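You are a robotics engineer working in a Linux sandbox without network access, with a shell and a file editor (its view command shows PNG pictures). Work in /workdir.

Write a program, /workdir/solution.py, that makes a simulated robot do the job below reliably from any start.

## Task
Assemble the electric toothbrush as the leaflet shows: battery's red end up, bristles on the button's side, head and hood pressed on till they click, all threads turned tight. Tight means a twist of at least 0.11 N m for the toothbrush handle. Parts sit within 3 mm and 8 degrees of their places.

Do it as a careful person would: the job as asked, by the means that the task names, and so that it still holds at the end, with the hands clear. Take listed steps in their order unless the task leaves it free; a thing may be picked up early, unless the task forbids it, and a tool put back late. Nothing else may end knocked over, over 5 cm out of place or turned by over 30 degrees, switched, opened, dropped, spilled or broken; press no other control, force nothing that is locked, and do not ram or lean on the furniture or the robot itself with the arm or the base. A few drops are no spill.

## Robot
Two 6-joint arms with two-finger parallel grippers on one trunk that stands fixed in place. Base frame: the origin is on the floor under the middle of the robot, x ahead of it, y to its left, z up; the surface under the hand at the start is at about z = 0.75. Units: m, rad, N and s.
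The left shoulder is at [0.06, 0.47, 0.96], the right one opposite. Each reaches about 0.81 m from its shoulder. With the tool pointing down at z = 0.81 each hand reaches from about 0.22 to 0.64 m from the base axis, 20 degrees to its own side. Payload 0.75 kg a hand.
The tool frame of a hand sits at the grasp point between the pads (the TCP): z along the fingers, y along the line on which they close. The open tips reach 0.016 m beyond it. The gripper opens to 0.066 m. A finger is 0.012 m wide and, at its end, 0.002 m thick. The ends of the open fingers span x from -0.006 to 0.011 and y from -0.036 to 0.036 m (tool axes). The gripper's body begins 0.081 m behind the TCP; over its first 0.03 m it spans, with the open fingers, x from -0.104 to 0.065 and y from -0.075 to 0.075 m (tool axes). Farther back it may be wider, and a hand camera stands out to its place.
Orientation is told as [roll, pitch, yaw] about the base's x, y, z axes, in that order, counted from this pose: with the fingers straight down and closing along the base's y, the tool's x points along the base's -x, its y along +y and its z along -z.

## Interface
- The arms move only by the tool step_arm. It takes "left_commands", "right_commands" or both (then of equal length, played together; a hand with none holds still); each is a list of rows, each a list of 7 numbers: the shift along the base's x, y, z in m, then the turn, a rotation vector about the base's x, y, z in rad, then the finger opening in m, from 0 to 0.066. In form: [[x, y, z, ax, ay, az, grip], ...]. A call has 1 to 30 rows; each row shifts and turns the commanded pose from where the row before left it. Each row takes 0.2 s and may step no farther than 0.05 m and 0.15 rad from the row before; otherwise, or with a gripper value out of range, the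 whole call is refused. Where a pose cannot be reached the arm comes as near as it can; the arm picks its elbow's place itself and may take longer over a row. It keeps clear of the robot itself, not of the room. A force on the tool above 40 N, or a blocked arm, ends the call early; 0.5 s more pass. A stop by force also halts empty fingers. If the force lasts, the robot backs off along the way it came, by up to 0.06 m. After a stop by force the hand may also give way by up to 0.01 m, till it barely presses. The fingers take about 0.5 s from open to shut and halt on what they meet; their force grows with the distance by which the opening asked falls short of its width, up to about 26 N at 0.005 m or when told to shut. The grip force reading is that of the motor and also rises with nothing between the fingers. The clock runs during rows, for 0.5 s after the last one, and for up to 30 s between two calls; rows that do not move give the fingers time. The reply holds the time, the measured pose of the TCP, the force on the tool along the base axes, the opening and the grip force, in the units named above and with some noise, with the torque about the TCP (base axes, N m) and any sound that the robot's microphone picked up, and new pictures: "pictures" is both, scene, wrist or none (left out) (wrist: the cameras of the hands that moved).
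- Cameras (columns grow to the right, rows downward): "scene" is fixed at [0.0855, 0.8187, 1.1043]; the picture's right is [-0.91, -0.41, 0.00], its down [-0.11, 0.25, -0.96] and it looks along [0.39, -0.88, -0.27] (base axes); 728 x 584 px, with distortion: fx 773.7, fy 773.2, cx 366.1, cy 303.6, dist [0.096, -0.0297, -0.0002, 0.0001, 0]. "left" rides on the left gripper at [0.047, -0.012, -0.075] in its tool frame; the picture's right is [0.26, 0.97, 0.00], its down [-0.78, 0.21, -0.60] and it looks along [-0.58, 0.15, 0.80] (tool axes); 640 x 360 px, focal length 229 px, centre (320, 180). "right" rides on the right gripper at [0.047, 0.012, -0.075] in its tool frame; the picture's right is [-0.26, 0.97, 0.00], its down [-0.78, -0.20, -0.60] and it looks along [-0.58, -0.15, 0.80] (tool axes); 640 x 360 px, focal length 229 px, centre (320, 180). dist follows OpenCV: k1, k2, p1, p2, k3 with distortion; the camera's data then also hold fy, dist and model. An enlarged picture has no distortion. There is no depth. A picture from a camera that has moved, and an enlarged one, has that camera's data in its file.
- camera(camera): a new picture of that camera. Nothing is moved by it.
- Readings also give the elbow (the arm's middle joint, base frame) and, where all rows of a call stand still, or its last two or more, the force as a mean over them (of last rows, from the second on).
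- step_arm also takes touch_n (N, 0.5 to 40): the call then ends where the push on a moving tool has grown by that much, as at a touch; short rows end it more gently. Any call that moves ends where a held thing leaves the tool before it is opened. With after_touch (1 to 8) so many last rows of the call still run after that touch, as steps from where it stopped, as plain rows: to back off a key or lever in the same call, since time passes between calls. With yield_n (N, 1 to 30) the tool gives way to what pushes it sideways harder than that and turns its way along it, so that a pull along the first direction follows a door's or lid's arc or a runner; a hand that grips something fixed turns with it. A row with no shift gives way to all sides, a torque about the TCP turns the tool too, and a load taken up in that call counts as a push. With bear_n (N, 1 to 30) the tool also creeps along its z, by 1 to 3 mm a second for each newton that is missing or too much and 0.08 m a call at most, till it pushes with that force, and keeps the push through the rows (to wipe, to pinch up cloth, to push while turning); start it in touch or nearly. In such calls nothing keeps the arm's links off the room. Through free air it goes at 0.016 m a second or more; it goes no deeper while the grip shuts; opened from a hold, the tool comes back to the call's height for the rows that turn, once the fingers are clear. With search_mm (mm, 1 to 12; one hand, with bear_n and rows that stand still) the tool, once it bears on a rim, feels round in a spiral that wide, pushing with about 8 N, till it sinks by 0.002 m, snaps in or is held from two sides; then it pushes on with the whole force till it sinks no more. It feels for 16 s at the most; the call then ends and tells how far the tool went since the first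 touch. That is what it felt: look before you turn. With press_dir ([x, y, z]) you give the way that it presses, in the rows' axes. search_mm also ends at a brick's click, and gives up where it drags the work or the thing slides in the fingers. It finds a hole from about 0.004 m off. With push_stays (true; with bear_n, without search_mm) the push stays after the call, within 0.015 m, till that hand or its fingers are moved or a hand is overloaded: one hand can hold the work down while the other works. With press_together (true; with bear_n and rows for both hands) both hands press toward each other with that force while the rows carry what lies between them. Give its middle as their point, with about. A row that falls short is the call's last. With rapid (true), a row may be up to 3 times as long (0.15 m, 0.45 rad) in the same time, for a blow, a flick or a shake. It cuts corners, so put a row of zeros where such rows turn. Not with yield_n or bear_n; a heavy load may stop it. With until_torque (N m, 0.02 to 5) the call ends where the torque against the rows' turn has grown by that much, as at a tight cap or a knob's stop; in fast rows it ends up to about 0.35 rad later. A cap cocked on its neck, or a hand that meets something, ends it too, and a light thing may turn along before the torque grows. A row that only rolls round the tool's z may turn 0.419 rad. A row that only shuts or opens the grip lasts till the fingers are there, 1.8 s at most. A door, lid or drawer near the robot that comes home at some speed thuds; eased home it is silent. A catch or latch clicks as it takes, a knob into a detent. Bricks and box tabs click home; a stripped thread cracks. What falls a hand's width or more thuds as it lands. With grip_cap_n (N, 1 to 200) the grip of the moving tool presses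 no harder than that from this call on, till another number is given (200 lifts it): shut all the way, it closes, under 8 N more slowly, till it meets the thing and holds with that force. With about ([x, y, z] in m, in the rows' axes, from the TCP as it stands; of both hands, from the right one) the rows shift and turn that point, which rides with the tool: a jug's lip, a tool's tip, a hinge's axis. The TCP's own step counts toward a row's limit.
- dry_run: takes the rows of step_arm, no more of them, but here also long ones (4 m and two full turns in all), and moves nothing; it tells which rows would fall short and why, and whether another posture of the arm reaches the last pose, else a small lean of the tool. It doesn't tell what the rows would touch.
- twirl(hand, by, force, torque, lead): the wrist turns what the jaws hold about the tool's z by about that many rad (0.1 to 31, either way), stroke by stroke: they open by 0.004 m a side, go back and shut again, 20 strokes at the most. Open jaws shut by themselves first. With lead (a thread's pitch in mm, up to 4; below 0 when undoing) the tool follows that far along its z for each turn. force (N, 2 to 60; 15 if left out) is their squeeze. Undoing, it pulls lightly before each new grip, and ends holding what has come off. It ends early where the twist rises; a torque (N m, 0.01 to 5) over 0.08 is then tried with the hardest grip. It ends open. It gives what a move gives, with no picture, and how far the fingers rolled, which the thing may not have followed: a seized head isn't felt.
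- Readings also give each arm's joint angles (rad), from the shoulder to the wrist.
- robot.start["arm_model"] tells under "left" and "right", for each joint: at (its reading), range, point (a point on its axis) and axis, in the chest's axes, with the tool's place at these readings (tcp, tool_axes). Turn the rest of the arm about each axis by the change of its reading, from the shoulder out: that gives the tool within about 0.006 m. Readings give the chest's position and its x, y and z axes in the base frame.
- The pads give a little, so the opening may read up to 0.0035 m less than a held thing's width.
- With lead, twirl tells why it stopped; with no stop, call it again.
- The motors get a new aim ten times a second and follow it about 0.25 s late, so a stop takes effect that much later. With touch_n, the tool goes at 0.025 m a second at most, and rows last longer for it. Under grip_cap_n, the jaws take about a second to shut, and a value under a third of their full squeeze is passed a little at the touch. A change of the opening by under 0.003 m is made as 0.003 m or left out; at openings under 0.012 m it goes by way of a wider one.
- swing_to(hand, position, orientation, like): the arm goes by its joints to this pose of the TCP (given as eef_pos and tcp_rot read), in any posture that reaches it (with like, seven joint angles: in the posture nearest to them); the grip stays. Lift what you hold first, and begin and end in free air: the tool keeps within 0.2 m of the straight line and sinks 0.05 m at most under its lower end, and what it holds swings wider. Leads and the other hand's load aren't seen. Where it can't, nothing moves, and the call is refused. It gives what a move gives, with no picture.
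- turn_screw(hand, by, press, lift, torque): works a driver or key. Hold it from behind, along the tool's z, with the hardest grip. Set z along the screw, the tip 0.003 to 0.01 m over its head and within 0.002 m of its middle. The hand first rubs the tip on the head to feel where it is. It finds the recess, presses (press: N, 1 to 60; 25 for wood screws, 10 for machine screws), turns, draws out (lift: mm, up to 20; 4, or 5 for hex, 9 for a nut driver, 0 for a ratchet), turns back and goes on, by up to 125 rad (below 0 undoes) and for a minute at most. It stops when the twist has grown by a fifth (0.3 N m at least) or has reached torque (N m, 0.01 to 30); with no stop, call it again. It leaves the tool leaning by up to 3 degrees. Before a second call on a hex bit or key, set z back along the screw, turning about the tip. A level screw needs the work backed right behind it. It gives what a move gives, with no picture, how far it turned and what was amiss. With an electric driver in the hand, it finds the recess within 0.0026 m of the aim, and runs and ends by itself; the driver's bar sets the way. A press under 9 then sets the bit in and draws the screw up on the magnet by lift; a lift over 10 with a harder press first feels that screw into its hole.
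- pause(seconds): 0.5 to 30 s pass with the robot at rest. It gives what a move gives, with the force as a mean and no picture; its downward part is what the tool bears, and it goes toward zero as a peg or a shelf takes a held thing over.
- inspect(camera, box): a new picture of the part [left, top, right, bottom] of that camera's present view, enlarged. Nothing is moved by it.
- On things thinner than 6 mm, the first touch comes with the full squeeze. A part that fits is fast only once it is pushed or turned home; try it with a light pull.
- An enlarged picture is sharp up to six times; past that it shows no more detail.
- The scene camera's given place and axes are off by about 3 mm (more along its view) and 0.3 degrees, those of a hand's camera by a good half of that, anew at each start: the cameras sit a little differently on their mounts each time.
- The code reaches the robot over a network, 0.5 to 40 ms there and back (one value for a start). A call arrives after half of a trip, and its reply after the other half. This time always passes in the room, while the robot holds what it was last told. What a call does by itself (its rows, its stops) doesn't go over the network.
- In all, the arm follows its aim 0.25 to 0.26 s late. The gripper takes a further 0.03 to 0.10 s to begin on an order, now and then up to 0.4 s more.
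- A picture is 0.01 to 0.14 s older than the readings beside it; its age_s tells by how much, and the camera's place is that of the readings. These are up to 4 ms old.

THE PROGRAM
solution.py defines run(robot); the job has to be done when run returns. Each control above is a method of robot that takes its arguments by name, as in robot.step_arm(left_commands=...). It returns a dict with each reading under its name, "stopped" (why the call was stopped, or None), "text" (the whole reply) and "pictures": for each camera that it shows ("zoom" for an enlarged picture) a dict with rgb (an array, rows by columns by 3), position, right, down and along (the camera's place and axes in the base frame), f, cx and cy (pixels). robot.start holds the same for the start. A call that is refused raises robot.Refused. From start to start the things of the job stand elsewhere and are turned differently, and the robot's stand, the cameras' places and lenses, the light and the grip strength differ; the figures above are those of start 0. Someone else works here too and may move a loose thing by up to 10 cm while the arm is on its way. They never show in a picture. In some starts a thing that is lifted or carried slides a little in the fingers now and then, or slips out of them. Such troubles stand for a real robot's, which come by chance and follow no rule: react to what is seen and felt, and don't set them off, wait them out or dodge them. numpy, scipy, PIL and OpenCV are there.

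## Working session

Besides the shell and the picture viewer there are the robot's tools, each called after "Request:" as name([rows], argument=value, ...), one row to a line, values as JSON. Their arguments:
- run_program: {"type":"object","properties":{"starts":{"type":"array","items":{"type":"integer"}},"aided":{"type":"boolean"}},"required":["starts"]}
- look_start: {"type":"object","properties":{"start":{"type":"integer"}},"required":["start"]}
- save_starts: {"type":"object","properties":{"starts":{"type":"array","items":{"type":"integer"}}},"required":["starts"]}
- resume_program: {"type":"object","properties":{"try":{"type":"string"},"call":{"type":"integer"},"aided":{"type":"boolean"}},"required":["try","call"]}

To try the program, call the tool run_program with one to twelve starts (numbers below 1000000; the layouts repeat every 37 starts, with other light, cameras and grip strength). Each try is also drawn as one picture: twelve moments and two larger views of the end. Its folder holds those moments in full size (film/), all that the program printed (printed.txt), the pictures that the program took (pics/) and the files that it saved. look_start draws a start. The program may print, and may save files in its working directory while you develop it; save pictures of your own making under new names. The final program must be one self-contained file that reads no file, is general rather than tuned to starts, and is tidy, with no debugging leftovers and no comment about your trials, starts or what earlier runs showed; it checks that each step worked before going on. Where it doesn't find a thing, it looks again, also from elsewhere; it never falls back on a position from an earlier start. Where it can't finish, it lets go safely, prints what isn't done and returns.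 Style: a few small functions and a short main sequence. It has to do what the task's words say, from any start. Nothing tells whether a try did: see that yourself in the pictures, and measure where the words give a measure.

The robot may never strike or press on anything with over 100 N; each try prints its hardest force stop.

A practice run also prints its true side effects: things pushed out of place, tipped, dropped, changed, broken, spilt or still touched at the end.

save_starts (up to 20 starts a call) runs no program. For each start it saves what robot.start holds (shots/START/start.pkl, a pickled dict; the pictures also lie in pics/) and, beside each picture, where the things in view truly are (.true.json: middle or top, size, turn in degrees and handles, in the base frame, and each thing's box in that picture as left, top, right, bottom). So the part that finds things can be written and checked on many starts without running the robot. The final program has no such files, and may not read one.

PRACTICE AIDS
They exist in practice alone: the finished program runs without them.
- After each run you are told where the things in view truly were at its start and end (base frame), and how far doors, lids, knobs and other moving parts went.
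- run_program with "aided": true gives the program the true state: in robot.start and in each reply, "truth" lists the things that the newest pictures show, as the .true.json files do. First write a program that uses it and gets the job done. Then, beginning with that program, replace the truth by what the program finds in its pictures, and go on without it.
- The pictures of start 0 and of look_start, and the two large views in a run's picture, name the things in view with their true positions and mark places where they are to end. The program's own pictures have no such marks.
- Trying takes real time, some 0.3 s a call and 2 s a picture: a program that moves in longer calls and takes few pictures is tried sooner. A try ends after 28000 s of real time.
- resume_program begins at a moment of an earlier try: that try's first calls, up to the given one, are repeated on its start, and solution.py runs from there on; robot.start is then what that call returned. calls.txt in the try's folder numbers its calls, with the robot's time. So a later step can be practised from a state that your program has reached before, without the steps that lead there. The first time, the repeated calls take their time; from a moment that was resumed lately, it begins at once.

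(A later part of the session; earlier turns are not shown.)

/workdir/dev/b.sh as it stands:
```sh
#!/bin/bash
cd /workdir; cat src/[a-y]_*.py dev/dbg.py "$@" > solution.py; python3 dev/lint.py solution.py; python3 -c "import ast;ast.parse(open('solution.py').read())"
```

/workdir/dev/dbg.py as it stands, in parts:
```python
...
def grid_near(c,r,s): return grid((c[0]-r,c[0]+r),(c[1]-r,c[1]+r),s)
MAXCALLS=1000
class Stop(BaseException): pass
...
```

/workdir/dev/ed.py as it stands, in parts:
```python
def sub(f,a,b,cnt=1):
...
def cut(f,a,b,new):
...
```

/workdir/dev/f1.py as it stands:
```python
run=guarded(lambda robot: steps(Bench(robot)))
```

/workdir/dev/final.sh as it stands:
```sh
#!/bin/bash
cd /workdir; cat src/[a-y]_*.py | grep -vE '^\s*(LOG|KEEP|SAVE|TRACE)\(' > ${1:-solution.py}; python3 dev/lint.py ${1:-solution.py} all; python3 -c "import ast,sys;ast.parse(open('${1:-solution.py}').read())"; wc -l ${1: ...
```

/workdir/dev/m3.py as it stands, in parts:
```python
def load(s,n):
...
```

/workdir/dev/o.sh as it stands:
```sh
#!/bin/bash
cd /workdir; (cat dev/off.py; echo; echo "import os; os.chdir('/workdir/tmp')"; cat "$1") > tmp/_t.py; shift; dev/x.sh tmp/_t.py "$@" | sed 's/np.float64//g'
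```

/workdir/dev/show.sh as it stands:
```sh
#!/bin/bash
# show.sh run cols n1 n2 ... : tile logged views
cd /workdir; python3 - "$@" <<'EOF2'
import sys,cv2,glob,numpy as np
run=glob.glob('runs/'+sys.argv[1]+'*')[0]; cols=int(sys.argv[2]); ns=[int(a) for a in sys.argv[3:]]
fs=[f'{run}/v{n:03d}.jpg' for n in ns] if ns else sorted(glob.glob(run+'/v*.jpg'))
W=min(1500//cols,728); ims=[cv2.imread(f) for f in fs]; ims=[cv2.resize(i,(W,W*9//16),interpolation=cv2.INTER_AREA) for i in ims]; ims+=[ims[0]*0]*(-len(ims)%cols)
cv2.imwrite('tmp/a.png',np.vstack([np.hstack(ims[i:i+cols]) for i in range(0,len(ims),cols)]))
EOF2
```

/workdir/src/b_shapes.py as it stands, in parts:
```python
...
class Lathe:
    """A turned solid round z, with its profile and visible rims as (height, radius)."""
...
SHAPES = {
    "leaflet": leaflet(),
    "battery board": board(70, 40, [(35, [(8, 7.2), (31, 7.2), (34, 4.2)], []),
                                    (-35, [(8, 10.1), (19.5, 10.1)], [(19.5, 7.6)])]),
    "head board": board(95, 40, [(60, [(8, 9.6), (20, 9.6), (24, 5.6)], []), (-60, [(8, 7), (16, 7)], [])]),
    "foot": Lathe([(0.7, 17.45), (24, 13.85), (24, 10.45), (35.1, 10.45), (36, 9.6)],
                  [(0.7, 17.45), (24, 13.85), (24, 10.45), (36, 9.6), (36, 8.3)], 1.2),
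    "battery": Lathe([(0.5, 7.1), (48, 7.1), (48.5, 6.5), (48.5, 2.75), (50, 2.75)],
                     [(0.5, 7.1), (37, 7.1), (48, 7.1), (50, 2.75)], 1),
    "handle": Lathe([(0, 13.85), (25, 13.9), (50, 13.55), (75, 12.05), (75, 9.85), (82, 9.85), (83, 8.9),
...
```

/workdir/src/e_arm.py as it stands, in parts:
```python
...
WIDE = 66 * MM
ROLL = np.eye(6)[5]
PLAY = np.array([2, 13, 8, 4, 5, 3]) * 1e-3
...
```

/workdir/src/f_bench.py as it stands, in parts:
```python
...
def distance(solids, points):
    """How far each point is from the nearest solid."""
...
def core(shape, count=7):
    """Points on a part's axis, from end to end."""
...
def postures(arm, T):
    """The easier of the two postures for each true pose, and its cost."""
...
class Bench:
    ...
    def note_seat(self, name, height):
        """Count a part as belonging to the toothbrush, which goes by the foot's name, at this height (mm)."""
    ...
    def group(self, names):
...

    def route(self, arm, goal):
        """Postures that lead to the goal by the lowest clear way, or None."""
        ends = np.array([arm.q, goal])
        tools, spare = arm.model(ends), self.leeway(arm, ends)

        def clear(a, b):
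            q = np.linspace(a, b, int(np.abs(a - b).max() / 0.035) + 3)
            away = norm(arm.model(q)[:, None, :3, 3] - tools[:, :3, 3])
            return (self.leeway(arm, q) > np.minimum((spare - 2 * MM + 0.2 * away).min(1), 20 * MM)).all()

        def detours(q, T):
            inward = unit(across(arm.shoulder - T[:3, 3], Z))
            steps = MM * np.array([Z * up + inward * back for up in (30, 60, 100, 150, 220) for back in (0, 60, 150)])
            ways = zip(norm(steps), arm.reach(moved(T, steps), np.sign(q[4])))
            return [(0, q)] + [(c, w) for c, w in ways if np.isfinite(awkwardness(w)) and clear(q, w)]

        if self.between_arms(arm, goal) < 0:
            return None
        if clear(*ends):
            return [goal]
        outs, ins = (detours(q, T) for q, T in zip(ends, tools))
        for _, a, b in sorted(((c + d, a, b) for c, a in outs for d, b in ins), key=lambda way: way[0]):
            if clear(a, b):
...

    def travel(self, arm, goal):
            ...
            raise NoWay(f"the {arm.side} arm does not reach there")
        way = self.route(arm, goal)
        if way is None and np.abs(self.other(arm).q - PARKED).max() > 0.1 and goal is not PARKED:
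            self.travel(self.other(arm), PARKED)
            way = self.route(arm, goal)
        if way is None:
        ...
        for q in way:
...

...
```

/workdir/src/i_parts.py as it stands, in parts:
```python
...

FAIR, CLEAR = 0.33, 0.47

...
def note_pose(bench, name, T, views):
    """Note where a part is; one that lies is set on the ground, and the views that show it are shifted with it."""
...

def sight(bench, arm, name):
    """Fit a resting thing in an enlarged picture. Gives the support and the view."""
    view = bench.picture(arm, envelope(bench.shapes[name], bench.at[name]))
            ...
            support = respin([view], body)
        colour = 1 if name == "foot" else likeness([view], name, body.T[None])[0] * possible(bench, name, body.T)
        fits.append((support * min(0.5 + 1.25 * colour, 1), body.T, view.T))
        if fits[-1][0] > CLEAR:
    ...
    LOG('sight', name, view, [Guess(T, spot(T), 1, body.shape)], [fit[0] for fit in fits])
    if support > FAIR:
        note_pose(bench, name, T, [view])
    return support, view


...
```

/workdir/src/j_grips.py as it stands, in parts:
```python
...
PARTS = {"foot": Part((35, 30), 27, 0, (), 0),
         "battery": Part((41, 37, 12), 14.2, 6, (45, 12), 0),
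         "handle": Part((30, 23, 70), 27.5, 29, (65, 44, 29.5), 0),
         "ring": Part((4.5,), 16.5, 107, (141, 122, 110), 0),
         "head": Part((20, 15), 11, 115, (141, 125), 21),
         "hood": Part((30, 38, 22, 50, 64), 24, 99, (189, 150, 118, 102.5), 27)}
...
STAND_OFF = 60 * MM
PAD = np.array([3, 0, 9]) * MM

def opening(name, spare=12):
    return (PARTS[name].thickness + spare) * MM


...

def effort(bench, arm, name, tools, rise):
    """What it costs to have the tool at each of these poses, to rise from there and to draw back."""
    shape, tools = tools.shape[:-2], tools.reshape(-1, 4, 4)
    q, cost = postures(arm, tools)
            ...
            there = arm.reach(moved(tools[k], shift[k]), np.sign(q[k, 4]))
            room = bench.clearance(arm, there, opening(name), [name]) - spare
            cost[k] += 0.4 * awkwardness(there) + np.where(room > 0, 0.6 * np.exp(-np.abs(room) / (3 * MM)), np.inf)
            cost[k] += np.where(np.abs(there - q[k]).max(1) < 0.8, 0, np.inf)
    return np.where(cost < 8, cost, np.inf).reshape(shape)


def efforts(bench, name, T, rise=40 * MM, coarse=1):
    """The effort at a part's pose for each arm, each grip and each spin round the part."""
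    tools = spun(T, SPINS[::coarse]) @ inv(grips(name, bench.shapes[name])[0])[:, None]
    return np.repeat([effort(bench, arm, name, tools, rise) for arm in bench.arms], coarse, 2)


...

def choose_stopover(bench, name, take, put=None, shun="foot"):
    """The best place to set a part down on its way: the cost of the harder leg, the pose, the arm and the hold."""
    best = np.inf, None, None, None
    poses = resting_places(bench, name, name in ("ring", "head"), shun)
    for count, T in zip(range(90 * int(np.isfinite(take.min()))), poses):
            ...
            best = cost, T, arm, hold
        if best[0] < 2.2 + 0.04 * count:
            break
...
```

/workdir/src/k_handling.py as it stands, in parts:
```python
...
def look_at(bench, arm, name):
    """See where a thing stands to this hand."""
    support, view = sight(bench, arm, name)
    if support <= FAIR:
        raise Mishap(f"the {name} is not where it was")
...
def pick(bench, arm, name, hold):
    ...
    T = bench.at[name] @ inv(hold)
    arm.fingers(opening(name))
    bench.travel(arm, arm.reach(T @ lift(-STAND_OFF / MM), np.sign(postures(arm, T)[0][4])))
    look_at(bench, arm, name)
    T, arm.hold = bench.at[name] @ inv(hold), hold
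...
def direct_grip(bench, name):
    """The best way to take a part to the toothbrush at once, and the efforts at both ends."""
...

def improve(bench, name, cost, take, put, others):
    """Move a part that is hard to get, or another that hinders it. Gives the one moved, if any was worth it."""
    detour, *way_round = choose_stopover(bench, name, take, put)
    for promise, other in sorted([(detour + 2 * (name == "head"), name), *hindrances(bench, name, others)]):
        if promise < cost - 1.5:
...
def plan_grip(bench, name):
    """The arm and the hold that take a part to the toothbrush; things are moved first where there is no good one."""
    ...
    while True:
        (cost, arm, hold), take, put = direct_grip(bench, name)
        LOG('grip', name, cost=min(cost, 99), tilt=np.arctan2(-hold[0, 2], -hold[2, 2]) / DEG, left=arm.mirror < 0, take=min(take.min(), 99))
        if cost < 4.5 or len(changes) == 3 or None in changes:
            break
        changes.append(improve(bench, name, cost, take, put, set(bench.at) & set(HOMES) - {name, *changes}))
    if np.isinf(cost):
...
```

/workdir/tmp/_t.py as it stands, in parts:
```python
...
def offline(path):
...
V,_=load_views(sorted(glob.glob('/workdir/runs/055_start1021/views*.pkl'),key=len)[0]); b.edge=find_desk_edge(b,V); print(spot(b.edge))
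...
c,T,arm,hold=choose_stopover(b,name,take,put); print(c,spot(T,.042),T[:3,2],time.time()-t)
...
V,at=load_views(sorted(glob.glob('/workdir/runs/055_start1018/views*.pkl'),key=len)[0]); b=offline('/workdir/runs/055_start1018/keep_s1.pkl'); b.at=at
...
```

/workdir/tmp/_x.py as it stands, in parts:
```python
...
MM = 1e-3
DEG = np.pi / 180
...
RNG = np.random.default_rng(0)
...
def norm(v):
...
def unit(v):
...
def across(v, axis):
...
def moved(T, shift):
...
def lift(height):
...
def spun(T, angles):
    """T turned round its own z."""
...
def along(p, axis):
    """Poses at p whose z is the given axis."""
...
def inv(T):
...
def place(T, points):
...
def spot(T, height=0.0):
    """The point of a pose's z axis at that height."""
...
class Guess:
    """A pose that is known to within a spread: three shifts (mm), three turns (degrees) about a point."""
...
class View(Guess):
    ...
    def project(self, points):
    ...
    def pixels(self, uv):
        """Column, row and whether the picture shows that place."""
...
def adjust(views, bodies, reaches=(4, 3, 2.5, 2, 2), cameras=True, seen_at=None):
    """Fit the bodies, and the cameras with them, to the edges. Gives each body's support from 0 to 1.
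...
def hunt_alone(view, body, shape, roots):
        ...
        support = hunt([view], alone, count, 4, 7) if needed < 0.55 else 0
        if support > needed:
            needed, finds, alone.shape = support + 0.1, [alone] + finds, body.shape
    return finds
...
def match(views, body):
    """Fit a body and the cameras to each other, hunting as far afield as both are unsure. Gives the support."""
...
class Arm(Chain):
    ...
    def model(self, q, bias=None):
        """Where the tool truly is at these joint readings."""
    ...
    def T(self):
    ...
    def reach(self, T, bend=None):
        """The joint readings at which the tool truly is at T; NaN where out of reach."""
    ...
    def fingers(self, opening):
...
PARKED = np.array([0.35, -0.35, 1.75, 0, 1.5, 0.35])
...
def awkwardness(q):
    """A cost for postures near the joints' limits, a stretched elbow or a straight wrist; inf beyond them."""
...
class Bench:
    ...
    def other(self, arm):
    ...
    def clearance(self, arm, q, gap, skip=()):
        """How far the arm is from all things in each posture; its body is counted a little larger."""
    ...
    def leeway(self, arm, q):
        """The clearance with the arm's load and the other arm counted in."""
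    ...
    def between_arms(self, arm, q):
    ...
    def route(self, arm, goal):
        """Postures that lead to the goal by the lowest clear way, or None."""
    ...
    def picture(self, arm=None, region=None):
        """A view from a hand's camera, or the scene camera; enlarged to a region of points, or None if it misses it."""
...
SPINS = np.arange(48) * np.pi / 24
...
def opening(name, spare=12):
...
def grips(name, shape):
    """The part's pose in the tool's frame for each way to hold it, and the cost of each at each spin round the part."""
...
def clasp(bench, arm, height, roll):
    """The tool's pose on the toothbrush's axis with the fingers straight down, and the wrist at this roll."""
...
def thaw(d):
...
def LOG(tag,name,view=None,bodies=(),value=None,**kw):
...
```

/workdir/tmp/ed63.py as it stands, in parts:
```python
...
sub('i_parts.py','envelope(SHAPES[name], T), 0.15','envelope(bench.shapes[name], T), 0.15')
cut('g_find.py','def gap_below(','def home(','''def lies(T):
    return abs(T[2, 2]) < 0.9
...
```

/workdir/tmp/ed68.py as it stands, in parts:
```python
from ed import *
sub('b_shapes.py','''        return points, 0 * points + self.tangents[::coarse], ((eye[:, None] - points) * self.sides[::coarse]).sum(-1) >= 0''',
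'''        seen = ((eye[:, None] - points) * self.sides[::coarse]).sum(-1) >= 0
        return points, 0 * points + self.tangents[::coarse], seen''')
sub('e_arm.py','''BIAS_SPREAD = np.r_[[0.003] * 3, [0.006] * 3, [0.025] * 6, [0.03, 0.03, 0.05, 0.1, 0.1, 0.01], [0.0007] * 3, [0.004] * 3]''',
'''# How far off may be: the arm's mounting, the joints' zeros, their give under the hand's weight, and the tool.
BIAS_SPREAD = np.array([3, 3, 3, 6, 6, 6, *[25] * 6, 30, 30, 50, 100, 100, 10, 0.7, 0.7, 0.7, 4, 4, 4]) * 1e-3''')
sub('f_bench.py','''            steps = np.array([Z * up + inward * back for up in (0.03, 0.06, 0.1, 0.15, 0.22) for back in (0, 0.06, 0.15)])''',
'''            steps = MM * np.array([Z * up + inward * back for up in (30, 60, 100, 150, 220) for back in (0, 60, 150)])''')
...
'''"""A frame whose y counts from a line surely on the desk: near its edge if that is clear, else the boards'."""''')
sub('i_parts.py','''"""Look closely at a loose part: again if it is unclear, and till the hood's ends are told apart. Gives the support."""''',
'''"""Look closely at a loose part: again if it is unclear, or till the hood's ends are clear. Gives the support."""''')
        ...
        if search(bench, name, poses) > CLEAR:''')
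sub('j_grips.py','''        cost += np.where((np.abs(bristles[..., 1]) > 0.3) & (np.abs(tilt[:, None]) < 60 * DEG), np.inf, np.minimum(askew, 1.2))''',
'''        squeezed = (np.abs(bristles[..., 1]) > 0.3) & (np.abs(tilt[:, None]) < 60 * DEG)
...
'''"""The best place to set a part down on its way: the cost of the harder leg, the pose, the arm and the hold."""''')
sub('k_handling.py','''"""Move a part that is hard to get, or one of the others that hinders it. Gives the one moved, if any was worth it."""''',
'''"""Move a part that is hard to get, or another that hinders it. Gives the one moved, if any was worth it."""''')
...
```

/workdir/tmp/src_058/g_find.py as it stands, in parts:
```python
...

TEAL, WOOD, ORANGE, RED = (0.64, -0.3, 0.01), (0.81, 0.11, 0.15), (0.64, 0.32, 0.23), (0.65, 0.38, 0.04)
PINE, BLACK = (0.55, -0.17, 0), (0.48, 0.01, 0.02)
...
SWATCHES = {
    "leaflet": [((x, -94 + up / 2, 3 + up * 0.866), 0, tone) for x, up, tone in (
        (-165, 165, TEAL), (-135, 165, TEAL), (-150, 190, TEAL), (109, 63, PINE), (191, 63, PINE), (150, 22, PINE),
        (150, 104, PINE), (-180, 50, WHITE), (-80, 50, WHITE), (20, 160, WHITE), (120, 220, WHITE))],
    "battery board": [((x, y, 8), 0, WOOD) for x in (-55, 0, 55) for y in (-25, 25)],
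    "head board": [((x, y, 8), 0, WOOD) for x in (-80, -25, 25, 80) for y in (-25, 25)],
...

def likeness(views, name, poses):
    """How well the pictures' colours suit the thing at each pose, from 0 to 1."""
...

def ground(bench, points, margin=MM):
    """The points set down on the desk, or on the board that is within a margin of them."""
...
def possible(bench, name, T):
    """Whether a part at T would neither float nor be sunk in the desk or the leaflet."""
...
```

```bash
cd /workdir && python3 - <<'EOF'
import pickle,numpy as np
np.set_printoptions(precision=2,suppress=True,linewidth=200)
o=pickle.load(open('tmp/tones.pkl','rb'))
for name in('ring','head','hood'):
  for r in sorted([r for r in o[name] if r[3]>.4],key=lambda r:r[4])[:6]: print(name,r[0],r[1],r[2],round(r[3],2),round(r[4],2),r[5].ravel())
EOF
dev/show.sh 053_start127 3 0 51 52; cp tmp/a.png tmp/b.png;  dev/show.sh 055_start1020 3 0 1 8; python3 -c "
import cv2,numpy as np
cv2.imwrite('/workdir/tmp/a.png',np.vstack([cv2.imread('/workdir/tmp/b.png'),cv2.imread('/workdir/tmp/a.png')]))"
```

```text
ring 053_start127 0 0.29 0.59 0.0 [ 0.92 -0.01  0.01  0.98  0.03  0.02]
ring 053_start127 51 0.29 0.58 0.0 [ 0.93 -0.03  0.01  0.89  0.03  0.02]
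ring 055_start1020 0 0.39 0.69 0.05 [0.78 0.46 0.35 0.78 0.46 0.35]
ring 053_start127 52 0.42 0.53 0.23 [0.68 0.33 0.12 0.69 0.32 0.12]
ring 057_start1028 49 0.72 0.73 0.39 [0.69 0.39 0.28 0.71 0.4  0.3 ]
ring 058_start1033 0 0.68 0.68 0.41 [0.68 0.38 0.29 0.67 0.38 0.31]
head 055_start1020 5 0.6 0.62 0.38 [0.79 0.11 0.1  0.85 0.09 0.09 1.01 0.06 0.06]
head 055_start1020 63 0.66 0.66 0.42 [ 0.99  0.08  0.08  1.04  0.08  0.08  0.68 -0.21 -0.14]
head 055_start1017 86 0.59 0.59 0.43 [ 0.69  0.02  0.04  0.86 -0.01  0.02  0.49 -0.2  -0.13]
head 058_start1033 64 0.64 0.64 0.44 [ 0.99  0.07  0.09  0.99  0.07  0.08  0.62 -0.22 -0.13]
head 057_start1024 83 0.56 0.56 0.46 [ 0.89  0.01  0.01  0.94  0.01  0.01  0.6  -0.22 -0.16]
head 055_start1019 66 0.62 0.62 0.47 [ 0.78  0.    0.03  0.82  0.    0.02  0.55 -0.2  -0.13]
hood 058_start1034 6 0.27 0.55 0.0 [0.4  0.39 0.04 0.33 0.31 0.01  nan  nan  nan]
hood 053_start125 17 0.29 0.49 0.07 [0.43 0.   0.01 0.4  0.   0.01  nan  nan  nan]
hood 057_start1029 7 0.56 0.61 0.33 [ 1.14 -0.02  0.05  1.14 -0.02  0.06  1.26 -0.    0.04]
hood 055_start1020 8 0.58 0.63 0.34 [ 1.12 -0.02  0.05  1.34 -0.    0.    1.11 -0.01  0.05]
hood 053_start125 64 0.46 0.46 0.45 [1.02 0.04 0.05 1.03 0.04 0.05 1.03 0.04 0.05]
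hood 056_start1019 3 0.62 0.62 0.48 [ 0.93 -0.09 -0.    0.94 -0.09 -0.    1.27 -0.03 -0.  ]
```

View /workdir/tmp/a.png

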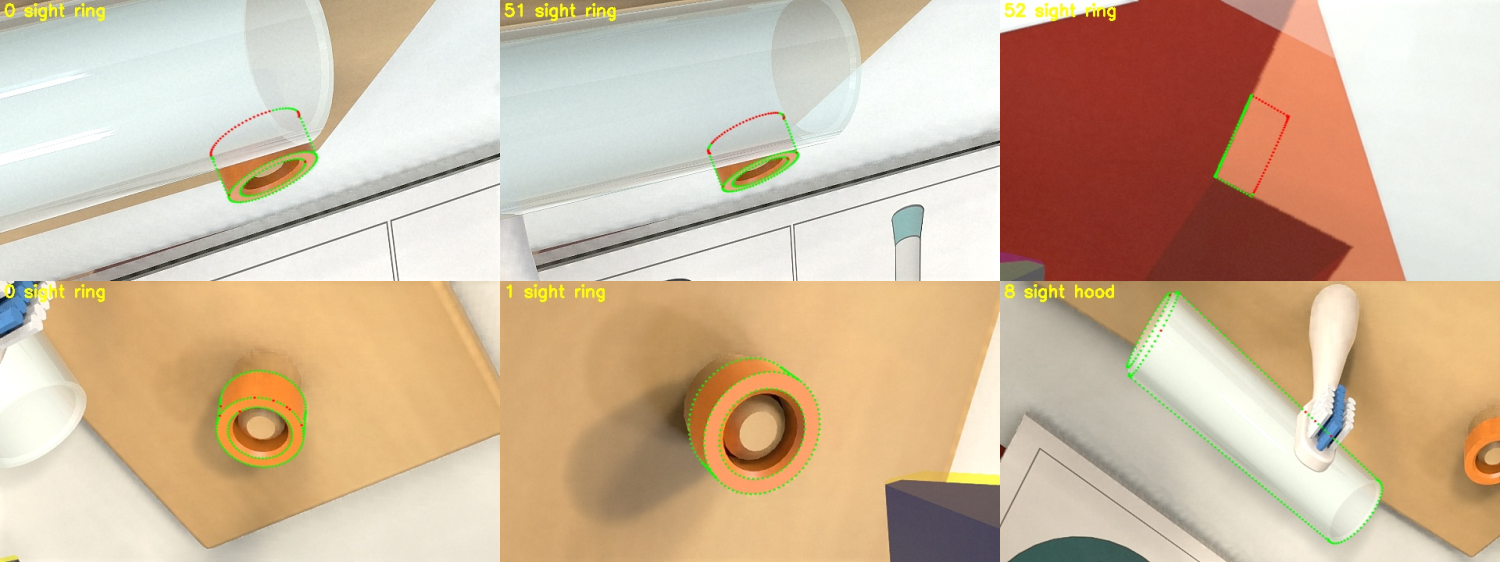

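```bash
cd /workdir && grep -v '^   adv' runs/058_start1035/log.txt | grep -B22 -A3 MISHAP | cut -c1-220; cat > tmp/ed69.py <<'EOF'
from ed import *
sub('b_shapes.py','''Lathe([(0.5, 7.1), (48, 7.1), (48.5, 6.5), (48.5, 2.75), (50, 2.75)],
                     [(0.5, 7.1), (37, 7.1), (48, 7.1), (50, 2.75)], 1),''','''Lathe([(0.3, 7.05), (48.15, 7.05), (48.5, 6.5), (48.5, 2.65), (50, 2.65)],
                     [(0.3, 7.05), (36.5, 7.05), (48.15, 7.05), (50, 2.65)], 1),''')
cut('g_find.py','def likeness(','def ground(','''def likeness(views, name, poses, only=None):
    """How well the pictures' colours suit the thing's tones, or only one, at each pose; strong ones may be stronger."""
    total = count = 0
    for view, (point, radius, tone) in itertools.product(views, SWATCHES[name]):
        point = place(poses, np.array(point) * MM)
        point = point + radius * MM * unit(across(view.T[:3, 3] - point, poses[:, :3, 2]))
        u, v, seen = view.pixels(view.project(point))
        shown, seen = view.tone[v, u], seen & (only in (None, tone))
        shown[:, 1:] /= np.clip(norm(shown[:, 1:]) / max(norm(tone[1:]), 0.3), 1, 1.5)[:, None]
        total = total + seen * np.exp(-0.5 * norm((shown - tone) / (0.22, 0.09, 0.07)) ** 2)
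        count = count + seen
    return total / (count + 0.5)


''')
sub('g_find.py','(0.64, 0.32, 0.23), (0.65, 0.38, 0.04)','(0.64, 0.31, 0.23), (0.65, 0.36, 0.04)')
sub('i_parts.py','''def sight(bench, arm, name):
    """Fit a resting thing in an enlarged picture. Gives the support and the view."""''','''def credence(bench, view, name, T):
    """How far a fit is borne out by the part's colours and by what it rests on, from 0.5 to 1."""
    if name == "foot":
        return 1
    colour = min(likeness([view], name, T[None], only)[0] for only in (None, RED if name == "battery" else None))
    return min(0.5 + 1.25 * colour * possible(bench, name, T), 1)


def sight(bench, arm, name, needed=FAIR):
    """Fit a resting thing in an enlarged picture, and note it with the support needed. Gives the support and the view."""''')
sub('i_parts.py','''        colour = 1 if name == "foot" else likeness([view], name, body.T[None])[0] * possible(bench, name, body.T)
        fits.append((support * min(0.5 + 1.25 * colour, 1), body.T, view.T))''','''        fits.append((support * credence(bench, view, name, body.T), body.T, view.T))''')
sub('i_parts.py','''    if support > FAIR:
        note_pose(bench, name, T, [view])''','''    if support > needed:
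        note_pose(bench, name, T, [view])''')
sub('i_parts.py','"""Fit a resting thing in an enlarged picture, and note it with the support needed. Gives the support and the view."""','"""Fit a resting thing in an enlarged picture and note it, given the support needed. Gives that and the view."""')
sub('k_handling.py','''    """See where a thing stands to this hand."""
    support, view = sight(bench, arm, name)
    if support <= FAIR:''','''    """See where a thing stands to this hand; a fainter sight will do where all has just been searched anew."""
    needed = FAINT if bench.mishaps else FAIR
    support, view = sight(bench, arm, name, needed)
    if support <= needed:''')
sub('i_parts.py','FAIR, CLEAR = 0.33, 0.47','FAINT, FAIR, CLEAR = 0.28, 0.33, 0.47')
EOF
PYTHONPATH=dev python3 tmp/ed69.py; cat > tmp/s5.py <<'EOF'
import re
rows=[]
for run in sorted(glob.glob('/workdir/runs/05[5-8]_*')):
    for l in open(run+'/log.txt'):
        m=re.match(r'(\d+) sight (battery|ring) \[(.*)\]',l)
        if m:
            n=int(m[1]); name=m[2]; d,b=pickle.load(open(f'{run}/v{n:03d}.pkl','rb')); v=thaw(d); T=b[0][0]
            body=Guess(T,spot(T),1,SHAPES[name]); s,=adjust([v],[body],(3,2,2),cameras=False)
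            c=min(likeness([v],name,body.T[None],o)[0] for o in (None,RED if name=='battery' else None))
            rows.append((name,run[-4:],n,max(eval(m[3]+',')),round(s,2),round(c,2),round(s*min(.5+1.25*c,1),2)))
for r in rows:
    if r[6]<.5 or r[3]<.47: print(*r)
EOF
dev/x.sh tmp/s5.py
```

```text
18 joint battery [0.57, 0.67] change=[-0.66,0.21,0.62,0.53,0.69,-0.03] off=[-0.9,0.3,6.6] tilt=[0.83,-0.54] spin=-0.03
   [s3 @113 t=118 497MB]
- grip handle cost=1.9 tilt=62.0 left=1.0 take=0.09
19 sight handle [0.63]
- drop handle 0.72
- grasp handle miss=[0.52,-0.51,0.38] turn=[-0.03,0.25,0.42]
- gap handle gap=26.2 force=32.6
   [handle_held @127 t=120 497MB]
- refused left q=[0.3,0.3,2.2,0.6,0.4,1.0] to=[0.7,0.0,2.5,0.0,-0.5,-0.0]
20 load handle 0.58 change=[0.1,0.6,-1.4,-0.7,1.1,0.0]
   [handle_brought @136 t=121 497MB]
21 joint handle [0.47, 0.56]
22 joint handle [0.47, 0.56] change=[-0.24,-0.11,-0.43,0.37,0.59,-0.01] off=[-2.3,-0.5,84.5] tilt=[1.8,0.4] spin=44.8
23 joint handle [0.48, 0.6]
24 joint handle [0.48, 0.6] change=[0.09,-0.58,0.62,-0.12,-0.05,-0.02] off=[1.7,1.0,63.0] tilt=[0.81,-0.05] spin=44.8
25 joint handle [0.46, 0.66]
26 joint handle [0.46, 0.66] change=[0.01,-0.16,-0.52,0.15,0.11,-0.0] off=[-0.0,0.4,43.1] tilt=[0.98,-0.03] spin=44.7
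27 joint handle [0.48, 0.63]
28 joint handle [0.48, 0.63] change=[-0.16,-0.25,-0.21,0.09,0.12,-0.0] off=[0.1,-0.1,29.1] tilt=[0.93,0.01] spin=44.7
29 joint handle [0.49, 0.67]
30 joint handle [0.49, 0.67] change=[-0.43,-0.14,0.22,0.0,-0.15,-0.0] off=[-0.0,-0.1,29.2] tilt=[0.05,-0.04] spin=-0.0
   [s4 @182 t=131 497MB]
   MISHAP @185 NoWay('the left arm has no clear way') screw_down:2041 go_above:2006 travel:990
   [m186 @186 t=131 497MB]
- landmark leaflet 0.41 at=[563.6,163.3,750.7]
- landmark boards [0.46, 0.53] at=[[347.6,332.9,749.8],[369.1,45.6,749.9]]
ring 1020 0 0.39 0.69 0.65 0.69
battery 1020 2 0.44 0.49 0.53 0.49
battery 1020 10 0.41 0.44 0.66 0.44
battery 1022 1 0.51 0.42 0.69 0.42
battery 1022 2 0.37 0.5 0.0 0.25
battery 1024 2 0.42 0.58 0.0 0.29
battery 1024 12 0.47 0.59 0.06 0.34
battery 1024 15 0.37 0.64 0.0 0.32
battery 1024 25 0.51 0.64 0.07 0.38
battery 1025 2 0.46 0.63 0.0 0.31
battery 1027 2 0.37 0.57 0.0 0.28
battery 1031 10 0.34 0.47 0.43 0.47
battery 1032 2 0.35 0.57 0.0 0.29
battery 1032 16 0.54 0.46 0.76 0.46
battery 1033 2 0.43 0.57 0.0 0.29
battery 1034 13 0.3 0.37 0.42 0.37
battery 1034 15 0.37 0.48 0.51 0.48
battery 1034 17 0.3 0.3 0.0 0.15
battery 1034 18 0.28 0.28 0.0 0.14
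battery 1034 19 0.32 0.31 0.0 0.15
battery 1034 20 0.29 0.27 0.0 0.14
battery 1034 21 0.19 0.34 0.0 0.17
battery 1034 22 0.21 0.21 0.0 0.1
battery 1034 23 0.27 0.25 0.0 0.13
battery 1034 24 0.21 0.27 0.23 0.21
battery 1034 25 0.17 0.35 0.0 0.17
battery 1034 26 0.28 0.27 0.42 0.27
battery 1034 27 0.25 0.29 0.0 0.14
battery 1034 28 0.27 0.28 0.01 0.14
battery 1034 29 0.22 0.33 0.0 0.17
battery 1034 30 0.47 0.47 0.0 0.23
battery 1034 31 0.25 0.29 0.0 0.15
battery 1034 32 0.22 0.41 0.0 0.2
battery 1034 44 0.32 0.38 0.48 0.38
battery 1034 56 0.28 0.38 0.44 0.38
```

```bash
cd /workdir && cat > tmp/ed70.py <<'EOF'
from ed import *
sub('i_parts.py','''    colour = min(likeness([view], name, T[None], only)[0] for only in (None, RED if name == "battery" else None))
''','''    colour, = likeness([view], name, T[None])
    if name == "battery":
        colour = min(colour, 8 * likeness([view], name, T[None], only=RED)[0])
''')
EOF
PYTHONPATH=dev python3 tmp/ed70.py; cat > tmp/s6.py <<'EOF'
b=offline('/workdir/runs/058_start1035/keep_m186.pkl'); arm=b.arms[0]
goal=arm.reach(clasp(b,arm,155,-2.6),1); print(arm.q,goal,b.other(arm).q)
print('leeway',b.leeway(arm,np.array([arm.q,goal])),b.between_arms(arm,goal),b.clearance(arm,np.array([arm.q,goal]),arm.gap))
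print(b.route(arm,goal)); print('park',b.route(arm,PARKED))
q=np.linspace(arm.q,goal,15); print(b.leeway(arm,q)*1e3)
for up in (.03,.06,.1,.15,.22):
  for back in (0,.06,.15):
    T=arm.model(arm.q); w=arm.reach(moved(T,Z*up+unit(across(arm.shoulder-T[:3,3],Z))*back),np.sign(arm.q[4])); print(up,back,w,awkwardness(w),b.leeway(arm,np.linspace(arm.q,w,10)).min() if np.isfinite(w).all() else '')
arm.q=PARKED; print('from park',b.route(arm,goal))
EOF
dev/o.sh tmp/s6.py
```

```text
[ 0.677  0.255  2.726  0.044 -0.925 -0.017] [0.669 0.298 1.701 0.019 1.171 2.603] [ 0.351 -0.363  1.742 -0.003  1.503  0.349]
leeway [0.02  0.018] 0.43501481919949037 [0.02  0.018]
None
park None
[ 20.025  22.507  11.96    5.755  -0.785  -7.013 -10.077  -9.516 -11.182  -9.574  -6.157  -3.017   0.518  11.914  17.767]
0.03 0 [ 0.678  0.09   2.73   0.046 -0.775 -0.019] 0.000640643714488462 0.013589418387694455
0.03 0.06 [ 0.682 -0.017  2.936  0.049 -0.872 -0.018] 0.0007297984103029229 -0.03988710186683378
0.03 0.15 [nan nan nan nan nan nan] inf 
0.06 0 [ 0.678 -0.064  2.717  0.05  -0.608 -0.024] 0.06916455358460727 0.015116762398770332
0.06 0.06 [ 0.682 -0.243  2.916  0.055 -0.628 -0.026] 0.04217243696969622 -0.031236290782504967
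0.06 0.15 [nan nan nan nan nan nan] inf 
0.1 0 [ 0.678 -0.243  2.674  0.061 -0.387 -0.036] 0.7824781643906592 0.01901980869661481
0.1 0.06 [ 0.683 -0.484  2.858  0.077 -0.33  -0.05 ] 1.0947924040433061 -0.007590961994400711
0.1 0.15 [nan nan nan nan nan nan] inf 
0.15 0 [ 0.679 -0.41   2.587  0.113 -0.135 -0.09 ] inf 0.02002492059428027
0.15 0.06 [ 0.684 -0.677  2.748  0.223 -0.032 -0.198] inf 0.011350525710271581
0.15 0.15 [ 0.72  -1.253  2.904  3.03  -0.349 -2.999] inf -0.020599168540254478
0.22 0 [ 0.68  -0.546  2.42   3.073 -0.122 -3.051] inf 0.02002492059428027
0.22 0.06 [ 0.684 -0.798  2.553  3.099 -0.241 -3.077] inf 0.02002492059428027
0.22 0.15 [ 0.724 -1.241  2.668  3.073 -0.571 -3.048] inf 0.016261235929140406
from park [array([0.669, 0.298, 1.701, 0.019, 1.171, 2.603])]
```

```bash
cd /workdir && cat > tmp/ed71.py <<'EOF'
from ed import *
sub('f_bench.py','''            ways = zip(norm(steps), arm.reach(moved(T, steps), np.sign(q[4])))
''','''            ways = [*zip(norm(steps), arm.reach(moved(T, steps), np.sign(q[4]))),
                    *((0.2 + lean / 3, q - lean * SHOULDER) for lean in (0.2, 0.4, 0.7))]
''')
sub('e_arm.py','ROLL = np.eye(6)[5]','SHOULDER, ROLL = np.eye(6)[[1, 5]]')
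EOF
PYTHONPATH=dev python3 tmp/ed71.py; dev/o.sh tmp/s6.py | head -4; cat > tmp/s7.py <<'EOF'
b=offline('/workdir/runs/058_start1031/keep_m568.pkl')
T=b.at['hood']; print(spot(T,.042),T[:3,2],distance(b.group(['leaflet']).solids,place(T,core(SHAPES['hood'],3))))
holds,liking=grips('hood',b.shapes['hood'])
tools=(spun(T,SPINS)@inv(holds)[:,None]).reshape(-1,4,4)
for arm in b.arms:
  q,cost=postures(arm,tools); k=np.flatnonzero(cost<8)
  for spare in (12,6):
    room=b.clearance(arm,q[k],opening('hood',spare),['hood']); o=np.argsort(-room)[:6]
    print(arm.side,spare,room[o]*1e3,cost[k][o],[np.round(tools[k][i][:3,2],2) for i in o[:2]])
EOF
dev/o.sh tmp/s7.py
```

```text
[ 0.677  0.255  2.726  0.044 -0.925 -0.017] [0.669 0.298 1.701 0.019 1.171 2.603] [ 0.351 -0.363  1.742 -0.003  1.503  0.349]
leeway [0.02  0.018] 0.43501481919949037 [0.02  0.018]
None
park None
[ 0.455 -0.004  0.763] [-0.023  1.     0.014] [0.013 0.014 0.016]
left 12 [-0.046 -0.135 -0.244 -0.414 -0.527 -0.63 ] [0.122 0.065 0.116 0.118 0.14  0.075] [array([ 0.5 ,  0.02, -0.87]), array([ 0.38,  0.02, -0.92])]
left 6 [1.696 1.448 1.251 1.2   1.081 0.968] [0.065 0.122 0.116 0.075 0.118 0.14 ] [array([ 0.38,  0.02, -0.92]), array([ 0.5 ,  0.02, -0.87])]
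right 12 [-0.032 -0.121 -0.229 -0.398 -0.51  -0.616] [0.339 0.339 0.341 0.349 0.355 0.274] [array([ 0.5 ,  0.02, -0.87]), array([ 0.38,  0.02, -0.92])]
right 6 [1.71  1.463 1.266 1.215 1.097 0.984] [0.339 0.339 0.341 0.274 0.349 0.355] [array([ 0.38,  0.02, -0.92]), array([ 0.5 ,  0.02, -0.87])]
```

```bash
cd /workdir && cat > tmp/ed72.py <<'EOF'
from ed import *
sub('f_bench.py','''            ways = [*zip(norm(steps), arm.reach(moved(T, steps), np.sign(q[4]))),
                    *((0.2 + lean / 3, q - lean * SHOULDER) for lean in (0.2, 0.4, 0.7))]
''','''            ways = [*zip(norm(steps), arm.reach(moved(T, steps), np.sign(q[4]))),
                    *((1, w) for w in q + RNG.normal(size=(scatter, 6)) * 0.4)]
''')
sub('e_arm.py','SHOULDER, ROLL = np.eye(6)[[1, 5]]','ROLL = np.eye(6)[5]')
sub('f_bench.py','''    def route(self, arm, goal):
        """Postures that lead to the goal by the lowest clear way, or None."""''','''    def route(self, arm, goal, margin=20 * MM, scatter=0):
        """Postures that lead to the goal by the lowest clear way, else by one of some scattered ones, or None."""''')
sub('f_bench.py','(spare - 2 * MM + 0.2 * away).min(1), 20 * MM)).all()','(spare - 2 * MM + 0.2 * away).min(1), margin)).all()')
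sub('f_bench.py','''            way = self.route(arm, goal)
        if way is None:
''','''            way = self.route(arm, goal)
        way = way or self.route(arm, goal, 12 * MM, 30)
        if way is None:
''')
EOF
PYTHONPATH=dev python3 tmp/ed72.py; cat > tmp/s6.py <<'EOF'
b=offline('/workdir/runs/058_start1035/keep_m186.pkl'); arm=b.arms[0]
goal=arm.reach(clasp(b,arm,155,-2.6),1)
t=time.time(); print(b.route(arm,goal),time.time()-t)
for k in range(3): t=time.time(); print(b.route(arm,goal,.012,30),time.time()-t)
for k in range(3): t=time.time(); print(b.route(arm,goal,.02,30),time.time()-t)
EOF
dev/o.sh tmp/s6.py
```

```text
None 0.24161410331726074
[array([ 0.678, -0.243,  2.674,  0.061, -0.387, -0.036]), array([0.669, 0.261, 1.648, 0.013, 1.269, 2.605]), array([0.669, 0.298, 1.701, 0.019, 1.171, 2.603])] 0.5194230079650879
[array([ 0.678, -0.243,  2.674,  0.061, -0.387, -0.036]), array([0.669, 0.261, 1.648, 0.013, 1.269, 2.605]), array([0.669, 0.298, 1.701, 0.019, 1.171, 2.603])] 0.5149664878845215
[array([ 0.678, -0.243,  2.674,  0.061, -0.387, -0.036]), array([0.669, 0.261, 1.648, 0.013, 1.269, 2.605]), array([0.669, 0.298, 1.701, 0.019, 1.171, 2.603])] 0.49103403091430664
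[array([ 0.749, -0.054,  2.455,  0.237, -1.344,  0.132]), array([0.669, 0.261, 1.648, 0.013, 1.269, 2.605]), array([0.669, 0.298, 1.701, 0.019, 1.171, 2.603])] 0.46230340003967285
[array([ 1.624, -0.306,  2.508, -0.139, -0.397, -0.345]), array([0.669, 0.261, 1.648, 0.013, 1.269, 2.605]), array([0.669, 0.298, 1.701, 0.019, 1.171, 2.603])] 0.48184776306152344
[array([ 0.986, -0.189,  2.379,  0.659, -1.343, -0.279]), array([0.669, 0.298, 1.701, 0.019, 1.171, 2.603])] 0.44013142585754395
```

```bash
cd /workdir && cat > tmp/ed73.py <<'EOF'
from ed import *
sub('f_bench.py','way = way or self.route(arm, goal, 12 * MM, 30)','way = way or self.route(arm, goal, scatter=30) or self.route(arm, goal, 12 * MM, 30)')
sub('j_grips.py','''def opening(name, spare=12):
    return (PARTS[name].thickness + spare) * MM''','''def opening(name, snug=False):
    return (PARTS[name].thickness + (6 if snug else 12)) * MM''')
sub('j_grips.py','''def effort(bench, arm, name, tools, rise):
    """What it costs to have the tool at each of these poses, to rise from there and to draw back."""
''','''def effort(bench, arm, name, tools, rise, snug=False):
    """What it costs to have the tool at each of these poses, to rise from there and to draw back.
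    In a snug grip, for a part in a corner, the fingers are barely open and may brush what is beside it."""
''')
sub('j_grips.py','''            room = bench.clearance(arm, there, opening(name), [name]) - spare
            cost[k] += 0.4 * awkwardness(there) + np.where(room > 0, 0.6 * np.exp(-np.abs(room) / (3 * MM)), np.inf)
            cost[k] += np.where(np.abs(there - q[k]).max(1) < 0.8, 0, np.inf)
''','''            room = bench.clearance(arm, there, opening(name, snug), [name]) - spare + 3.5 * MM * snug
            cost[k] += 0.4 * awkwardness(there) + (4 if snug else 0.6) * np.exp(-np.abs(room) / (3 * MM))
            cost[k] += np.where((room > 0) & (np.abs(there - q[k]).max(1) < 0.8), 0, np.inf)
''')
sub('j_grips.py','''def efforts(bench, name, T, rise=40 * MM, coarse=1):''','''def efforts(bench, name, T, rise=40 * MM, coarse=1, snug=False):''')
sub('j_grips.py','''[effort(bench, arm, name, tools, rise) for arm in bench.arms], coarse, 2)
''','''[effort(bench, arm, name, tools, rise, snug) for arm in bench.arms], coarse, 2)
''')
sub('j_grips.py','''def choose_stopover(bench, name, take, put=None, shun="foot"):
    """The best place to set a part down on its way: the cost of the harder leg, the pose, the arm and the hold."""
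    best = np.inf, None, None, None
''','''def choose_stopover(bench, name, put=None, shun="foot"):
    """The best place to set a part down on its way: the cost of the harder leg, the pose, the arm and the hold."""
    take = np.minimum(*(efforts(bench, name, bench.at[name], snug=snug) + 3 * snug for snug in (False, True)))
    best = np.inf, None, None, None
''')
sub('j_grips.py','if best[0] < 2.2 + 0.04 * count:','if best[0] < max(2.2, take.min() + 0.5) + 0.04 * count:')
sub('k_handling.py','''def improve(bench, name, cost, take, put, others):''','''def improve(bench, name, cost, put, others):''')
sub('k_handling.py','choose_stopover(bench, name, take, put)','choose_stopover(bench, name, put)')
sub('k_handling.py','''choose_stopover(
                bench, other, efforts(bench, other, bench.at[other]), shun=name)''','''choose_stopover(bench, other, shun=name)''')
sub('k_handling.py','improve(bench, name, cost, take, put, set(','improve(bench, name, cost, put, set(')
sub('k_handling.py','''        (cost, arm, hold), take, put = direct_grip(bench, name)
        LOG('grip', name, cost=min(cost, 99), tilt=np.arctan2(-hold[0, 2], -hold[2, 2]) / DEG, left=arm.mirror < 0, take=min(take.min(), 99))''',
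'''        (cost, arm, hold), _, put = direct_grip(bench, name)
        LOG('grip', name, cost=min(cost, 99), tilt=np.arctan2(-hold[0, 2], -hold[2, 2]) / DEG, left=arm.mirror < 0, take=min(_.min(), 99))''')
sub('k_handling.py','''    arm.fingers(opening(name))
    bench.travel(arm, arm.reach(T @ lift(-STAND_OFF / MM), np.sign(postures(arm, T)[0][4])))
    look_at''','''    q = postures(arm, T)[0]
    arm.fingers(opening(name, snug=bench.clearance(arm, q, opening(name), [name]) < 0))
    bench.travel(arm, arm.reach(T @ lift(-STAND_OFF / MM), np.sign(q[4])))
    look_at''')
EOF
PYTHONPATH=dev python3 tmp/ed73.py; cat > tmp/s7.py <<'EOF'
b=offline('/workdir/runs/058_start1031/keep_m568.pkl')
def move(bench,name,T,arm,hold):
    G=bench.at[name]@inv(hold); q=postures(arm,G)[0]
    print('  move',name,spot(T),T[:3,2],arm.side,'tool z',G[:3,2],'tilt %.0f'%(np.arctan2(-hold[0,2],-hold[2,2])/DEG),'grip pt',spot(hold,(PAD-spot(hold))@hold[:3,2])*1e3,'room',[round(float(bench.clearance(arm,q,opening(name,s),[name]))*1e3,1) for s in (0,1)]); bench.at[name]=T
t=time.time(); a,h=plan_grip(b,'hood'); print(a.side,time.time()-t)
L=b.at['leaflet']; b.at.pop('hood'); b.note_seat('foot',0); b.built={'foot':0}; b.note_seat('foot',0)
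for name in ('battery','handle','head','hood'):
  for x,flip in ((-.1,1),(.12,-1)):
    r=SHAPES[name].radius; y=-.0943-.0027*.577-r*.577
    T=L@along([x,y,r],X*flip); b.at[name]=T; print(name,x,'gap to leaflet %.1f'%(distance(b.group(['leaflet']).solids,spot(T))*1e3-r*1e3))
    t=time.time()
    try: a,h=plan_grip(b,name); print('  ok',a.side,round(time.time()-t))
    except Mishap as e: print('  ',e)
    b.at.pop(name)
EOF
dev/o.sh tmp/s7.py
```

```text
  move hood [ 0.43  -0.149  0.762] [0. 1. 0.] right tool z [ 0.362  0.28  -0.889] tilt 105 grip pt [ 3.75   0.    11.799] room [-2.2, -0.4]
right 15.94172191619873
battery -0.1 gap to leaflet -0.0
  move battery [0.322 0.179 0.757] [-0. -1.  0.] left tool z [ 0.494  0.169 -0.853] tilt 80 grip pt [ 2.487  0.    11.91 ] room [-3.8, -2.3]
  ok left 6
battery 0.12 gap to leaflet -0.0
  move battery [ 0.43  -0.102  0.757] [0. 1. 0.] right tool z [ 0.5   -0.005 -0.866] tilt 90 grip pt [ 3.  0. 12.] room [-3.4, -1.9]
  ok left 5
handle -0.1 gap to leaflet -0.0
  move handle [0.322 0.177 0.764] [-0. -1.  0.] left tool z [ 0.494  0.169 -0.853] tilt 80 grip pt [ 2.487  0.    11.91 ] room [-0.3, 1.2]
  ok left 4
handle 0.12 gap to leaflet -0.0
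  move handle [ 0.43  -0.151  0.764] [0. 1. 0.] right tool z [ 0.5   -0.005 -0.866] tilt 90 grip pt [ 3.  0. 12.] room [0.1, 1.6]
  ok right 3
head -0.1 gap to leaflet -0.0
   the head cannot be brought to the toothbrush
head 0.12 gap to leaflet -0.0
   the head cannot be brought to the toothbrush
hood -0.1 gap to leaflet -0.0
  move hood [0.432 0.145 0.762] [-0. -1.  0.] left tool z [ 0.494  0.169 -0.853] tilt 80 grip pt [ 2.487  0.    11.91 ] room [-1.3, 0.2]
  ok left 9
hood 0.12 gap to leaflet -0.0
  move hood [ 0.43  -0.149  0.762] [0. 1. 0.] right tool z [ 0.5   -0.005 -0.866] tilt 90 grip pt [ 3.  0. 12.] room [-0.9, 0.6]
  ok right 7
```

```bash
cd /workdir && dev/final.sh tmp/final.py; sed -i 's/^LIMIT=3/LIMIT=4/; s/^MAXCALLS=1000/MAXCALLS=1300/' dev/dbg.py; dev/b.sh dev/f1.py
```

```text
unused globals {'WOOD', 'ORANGE', 'run', 'GLASS'}
unused local hides {'eye'}
unused attrs set()
long []
2333 tmp/final.py
```

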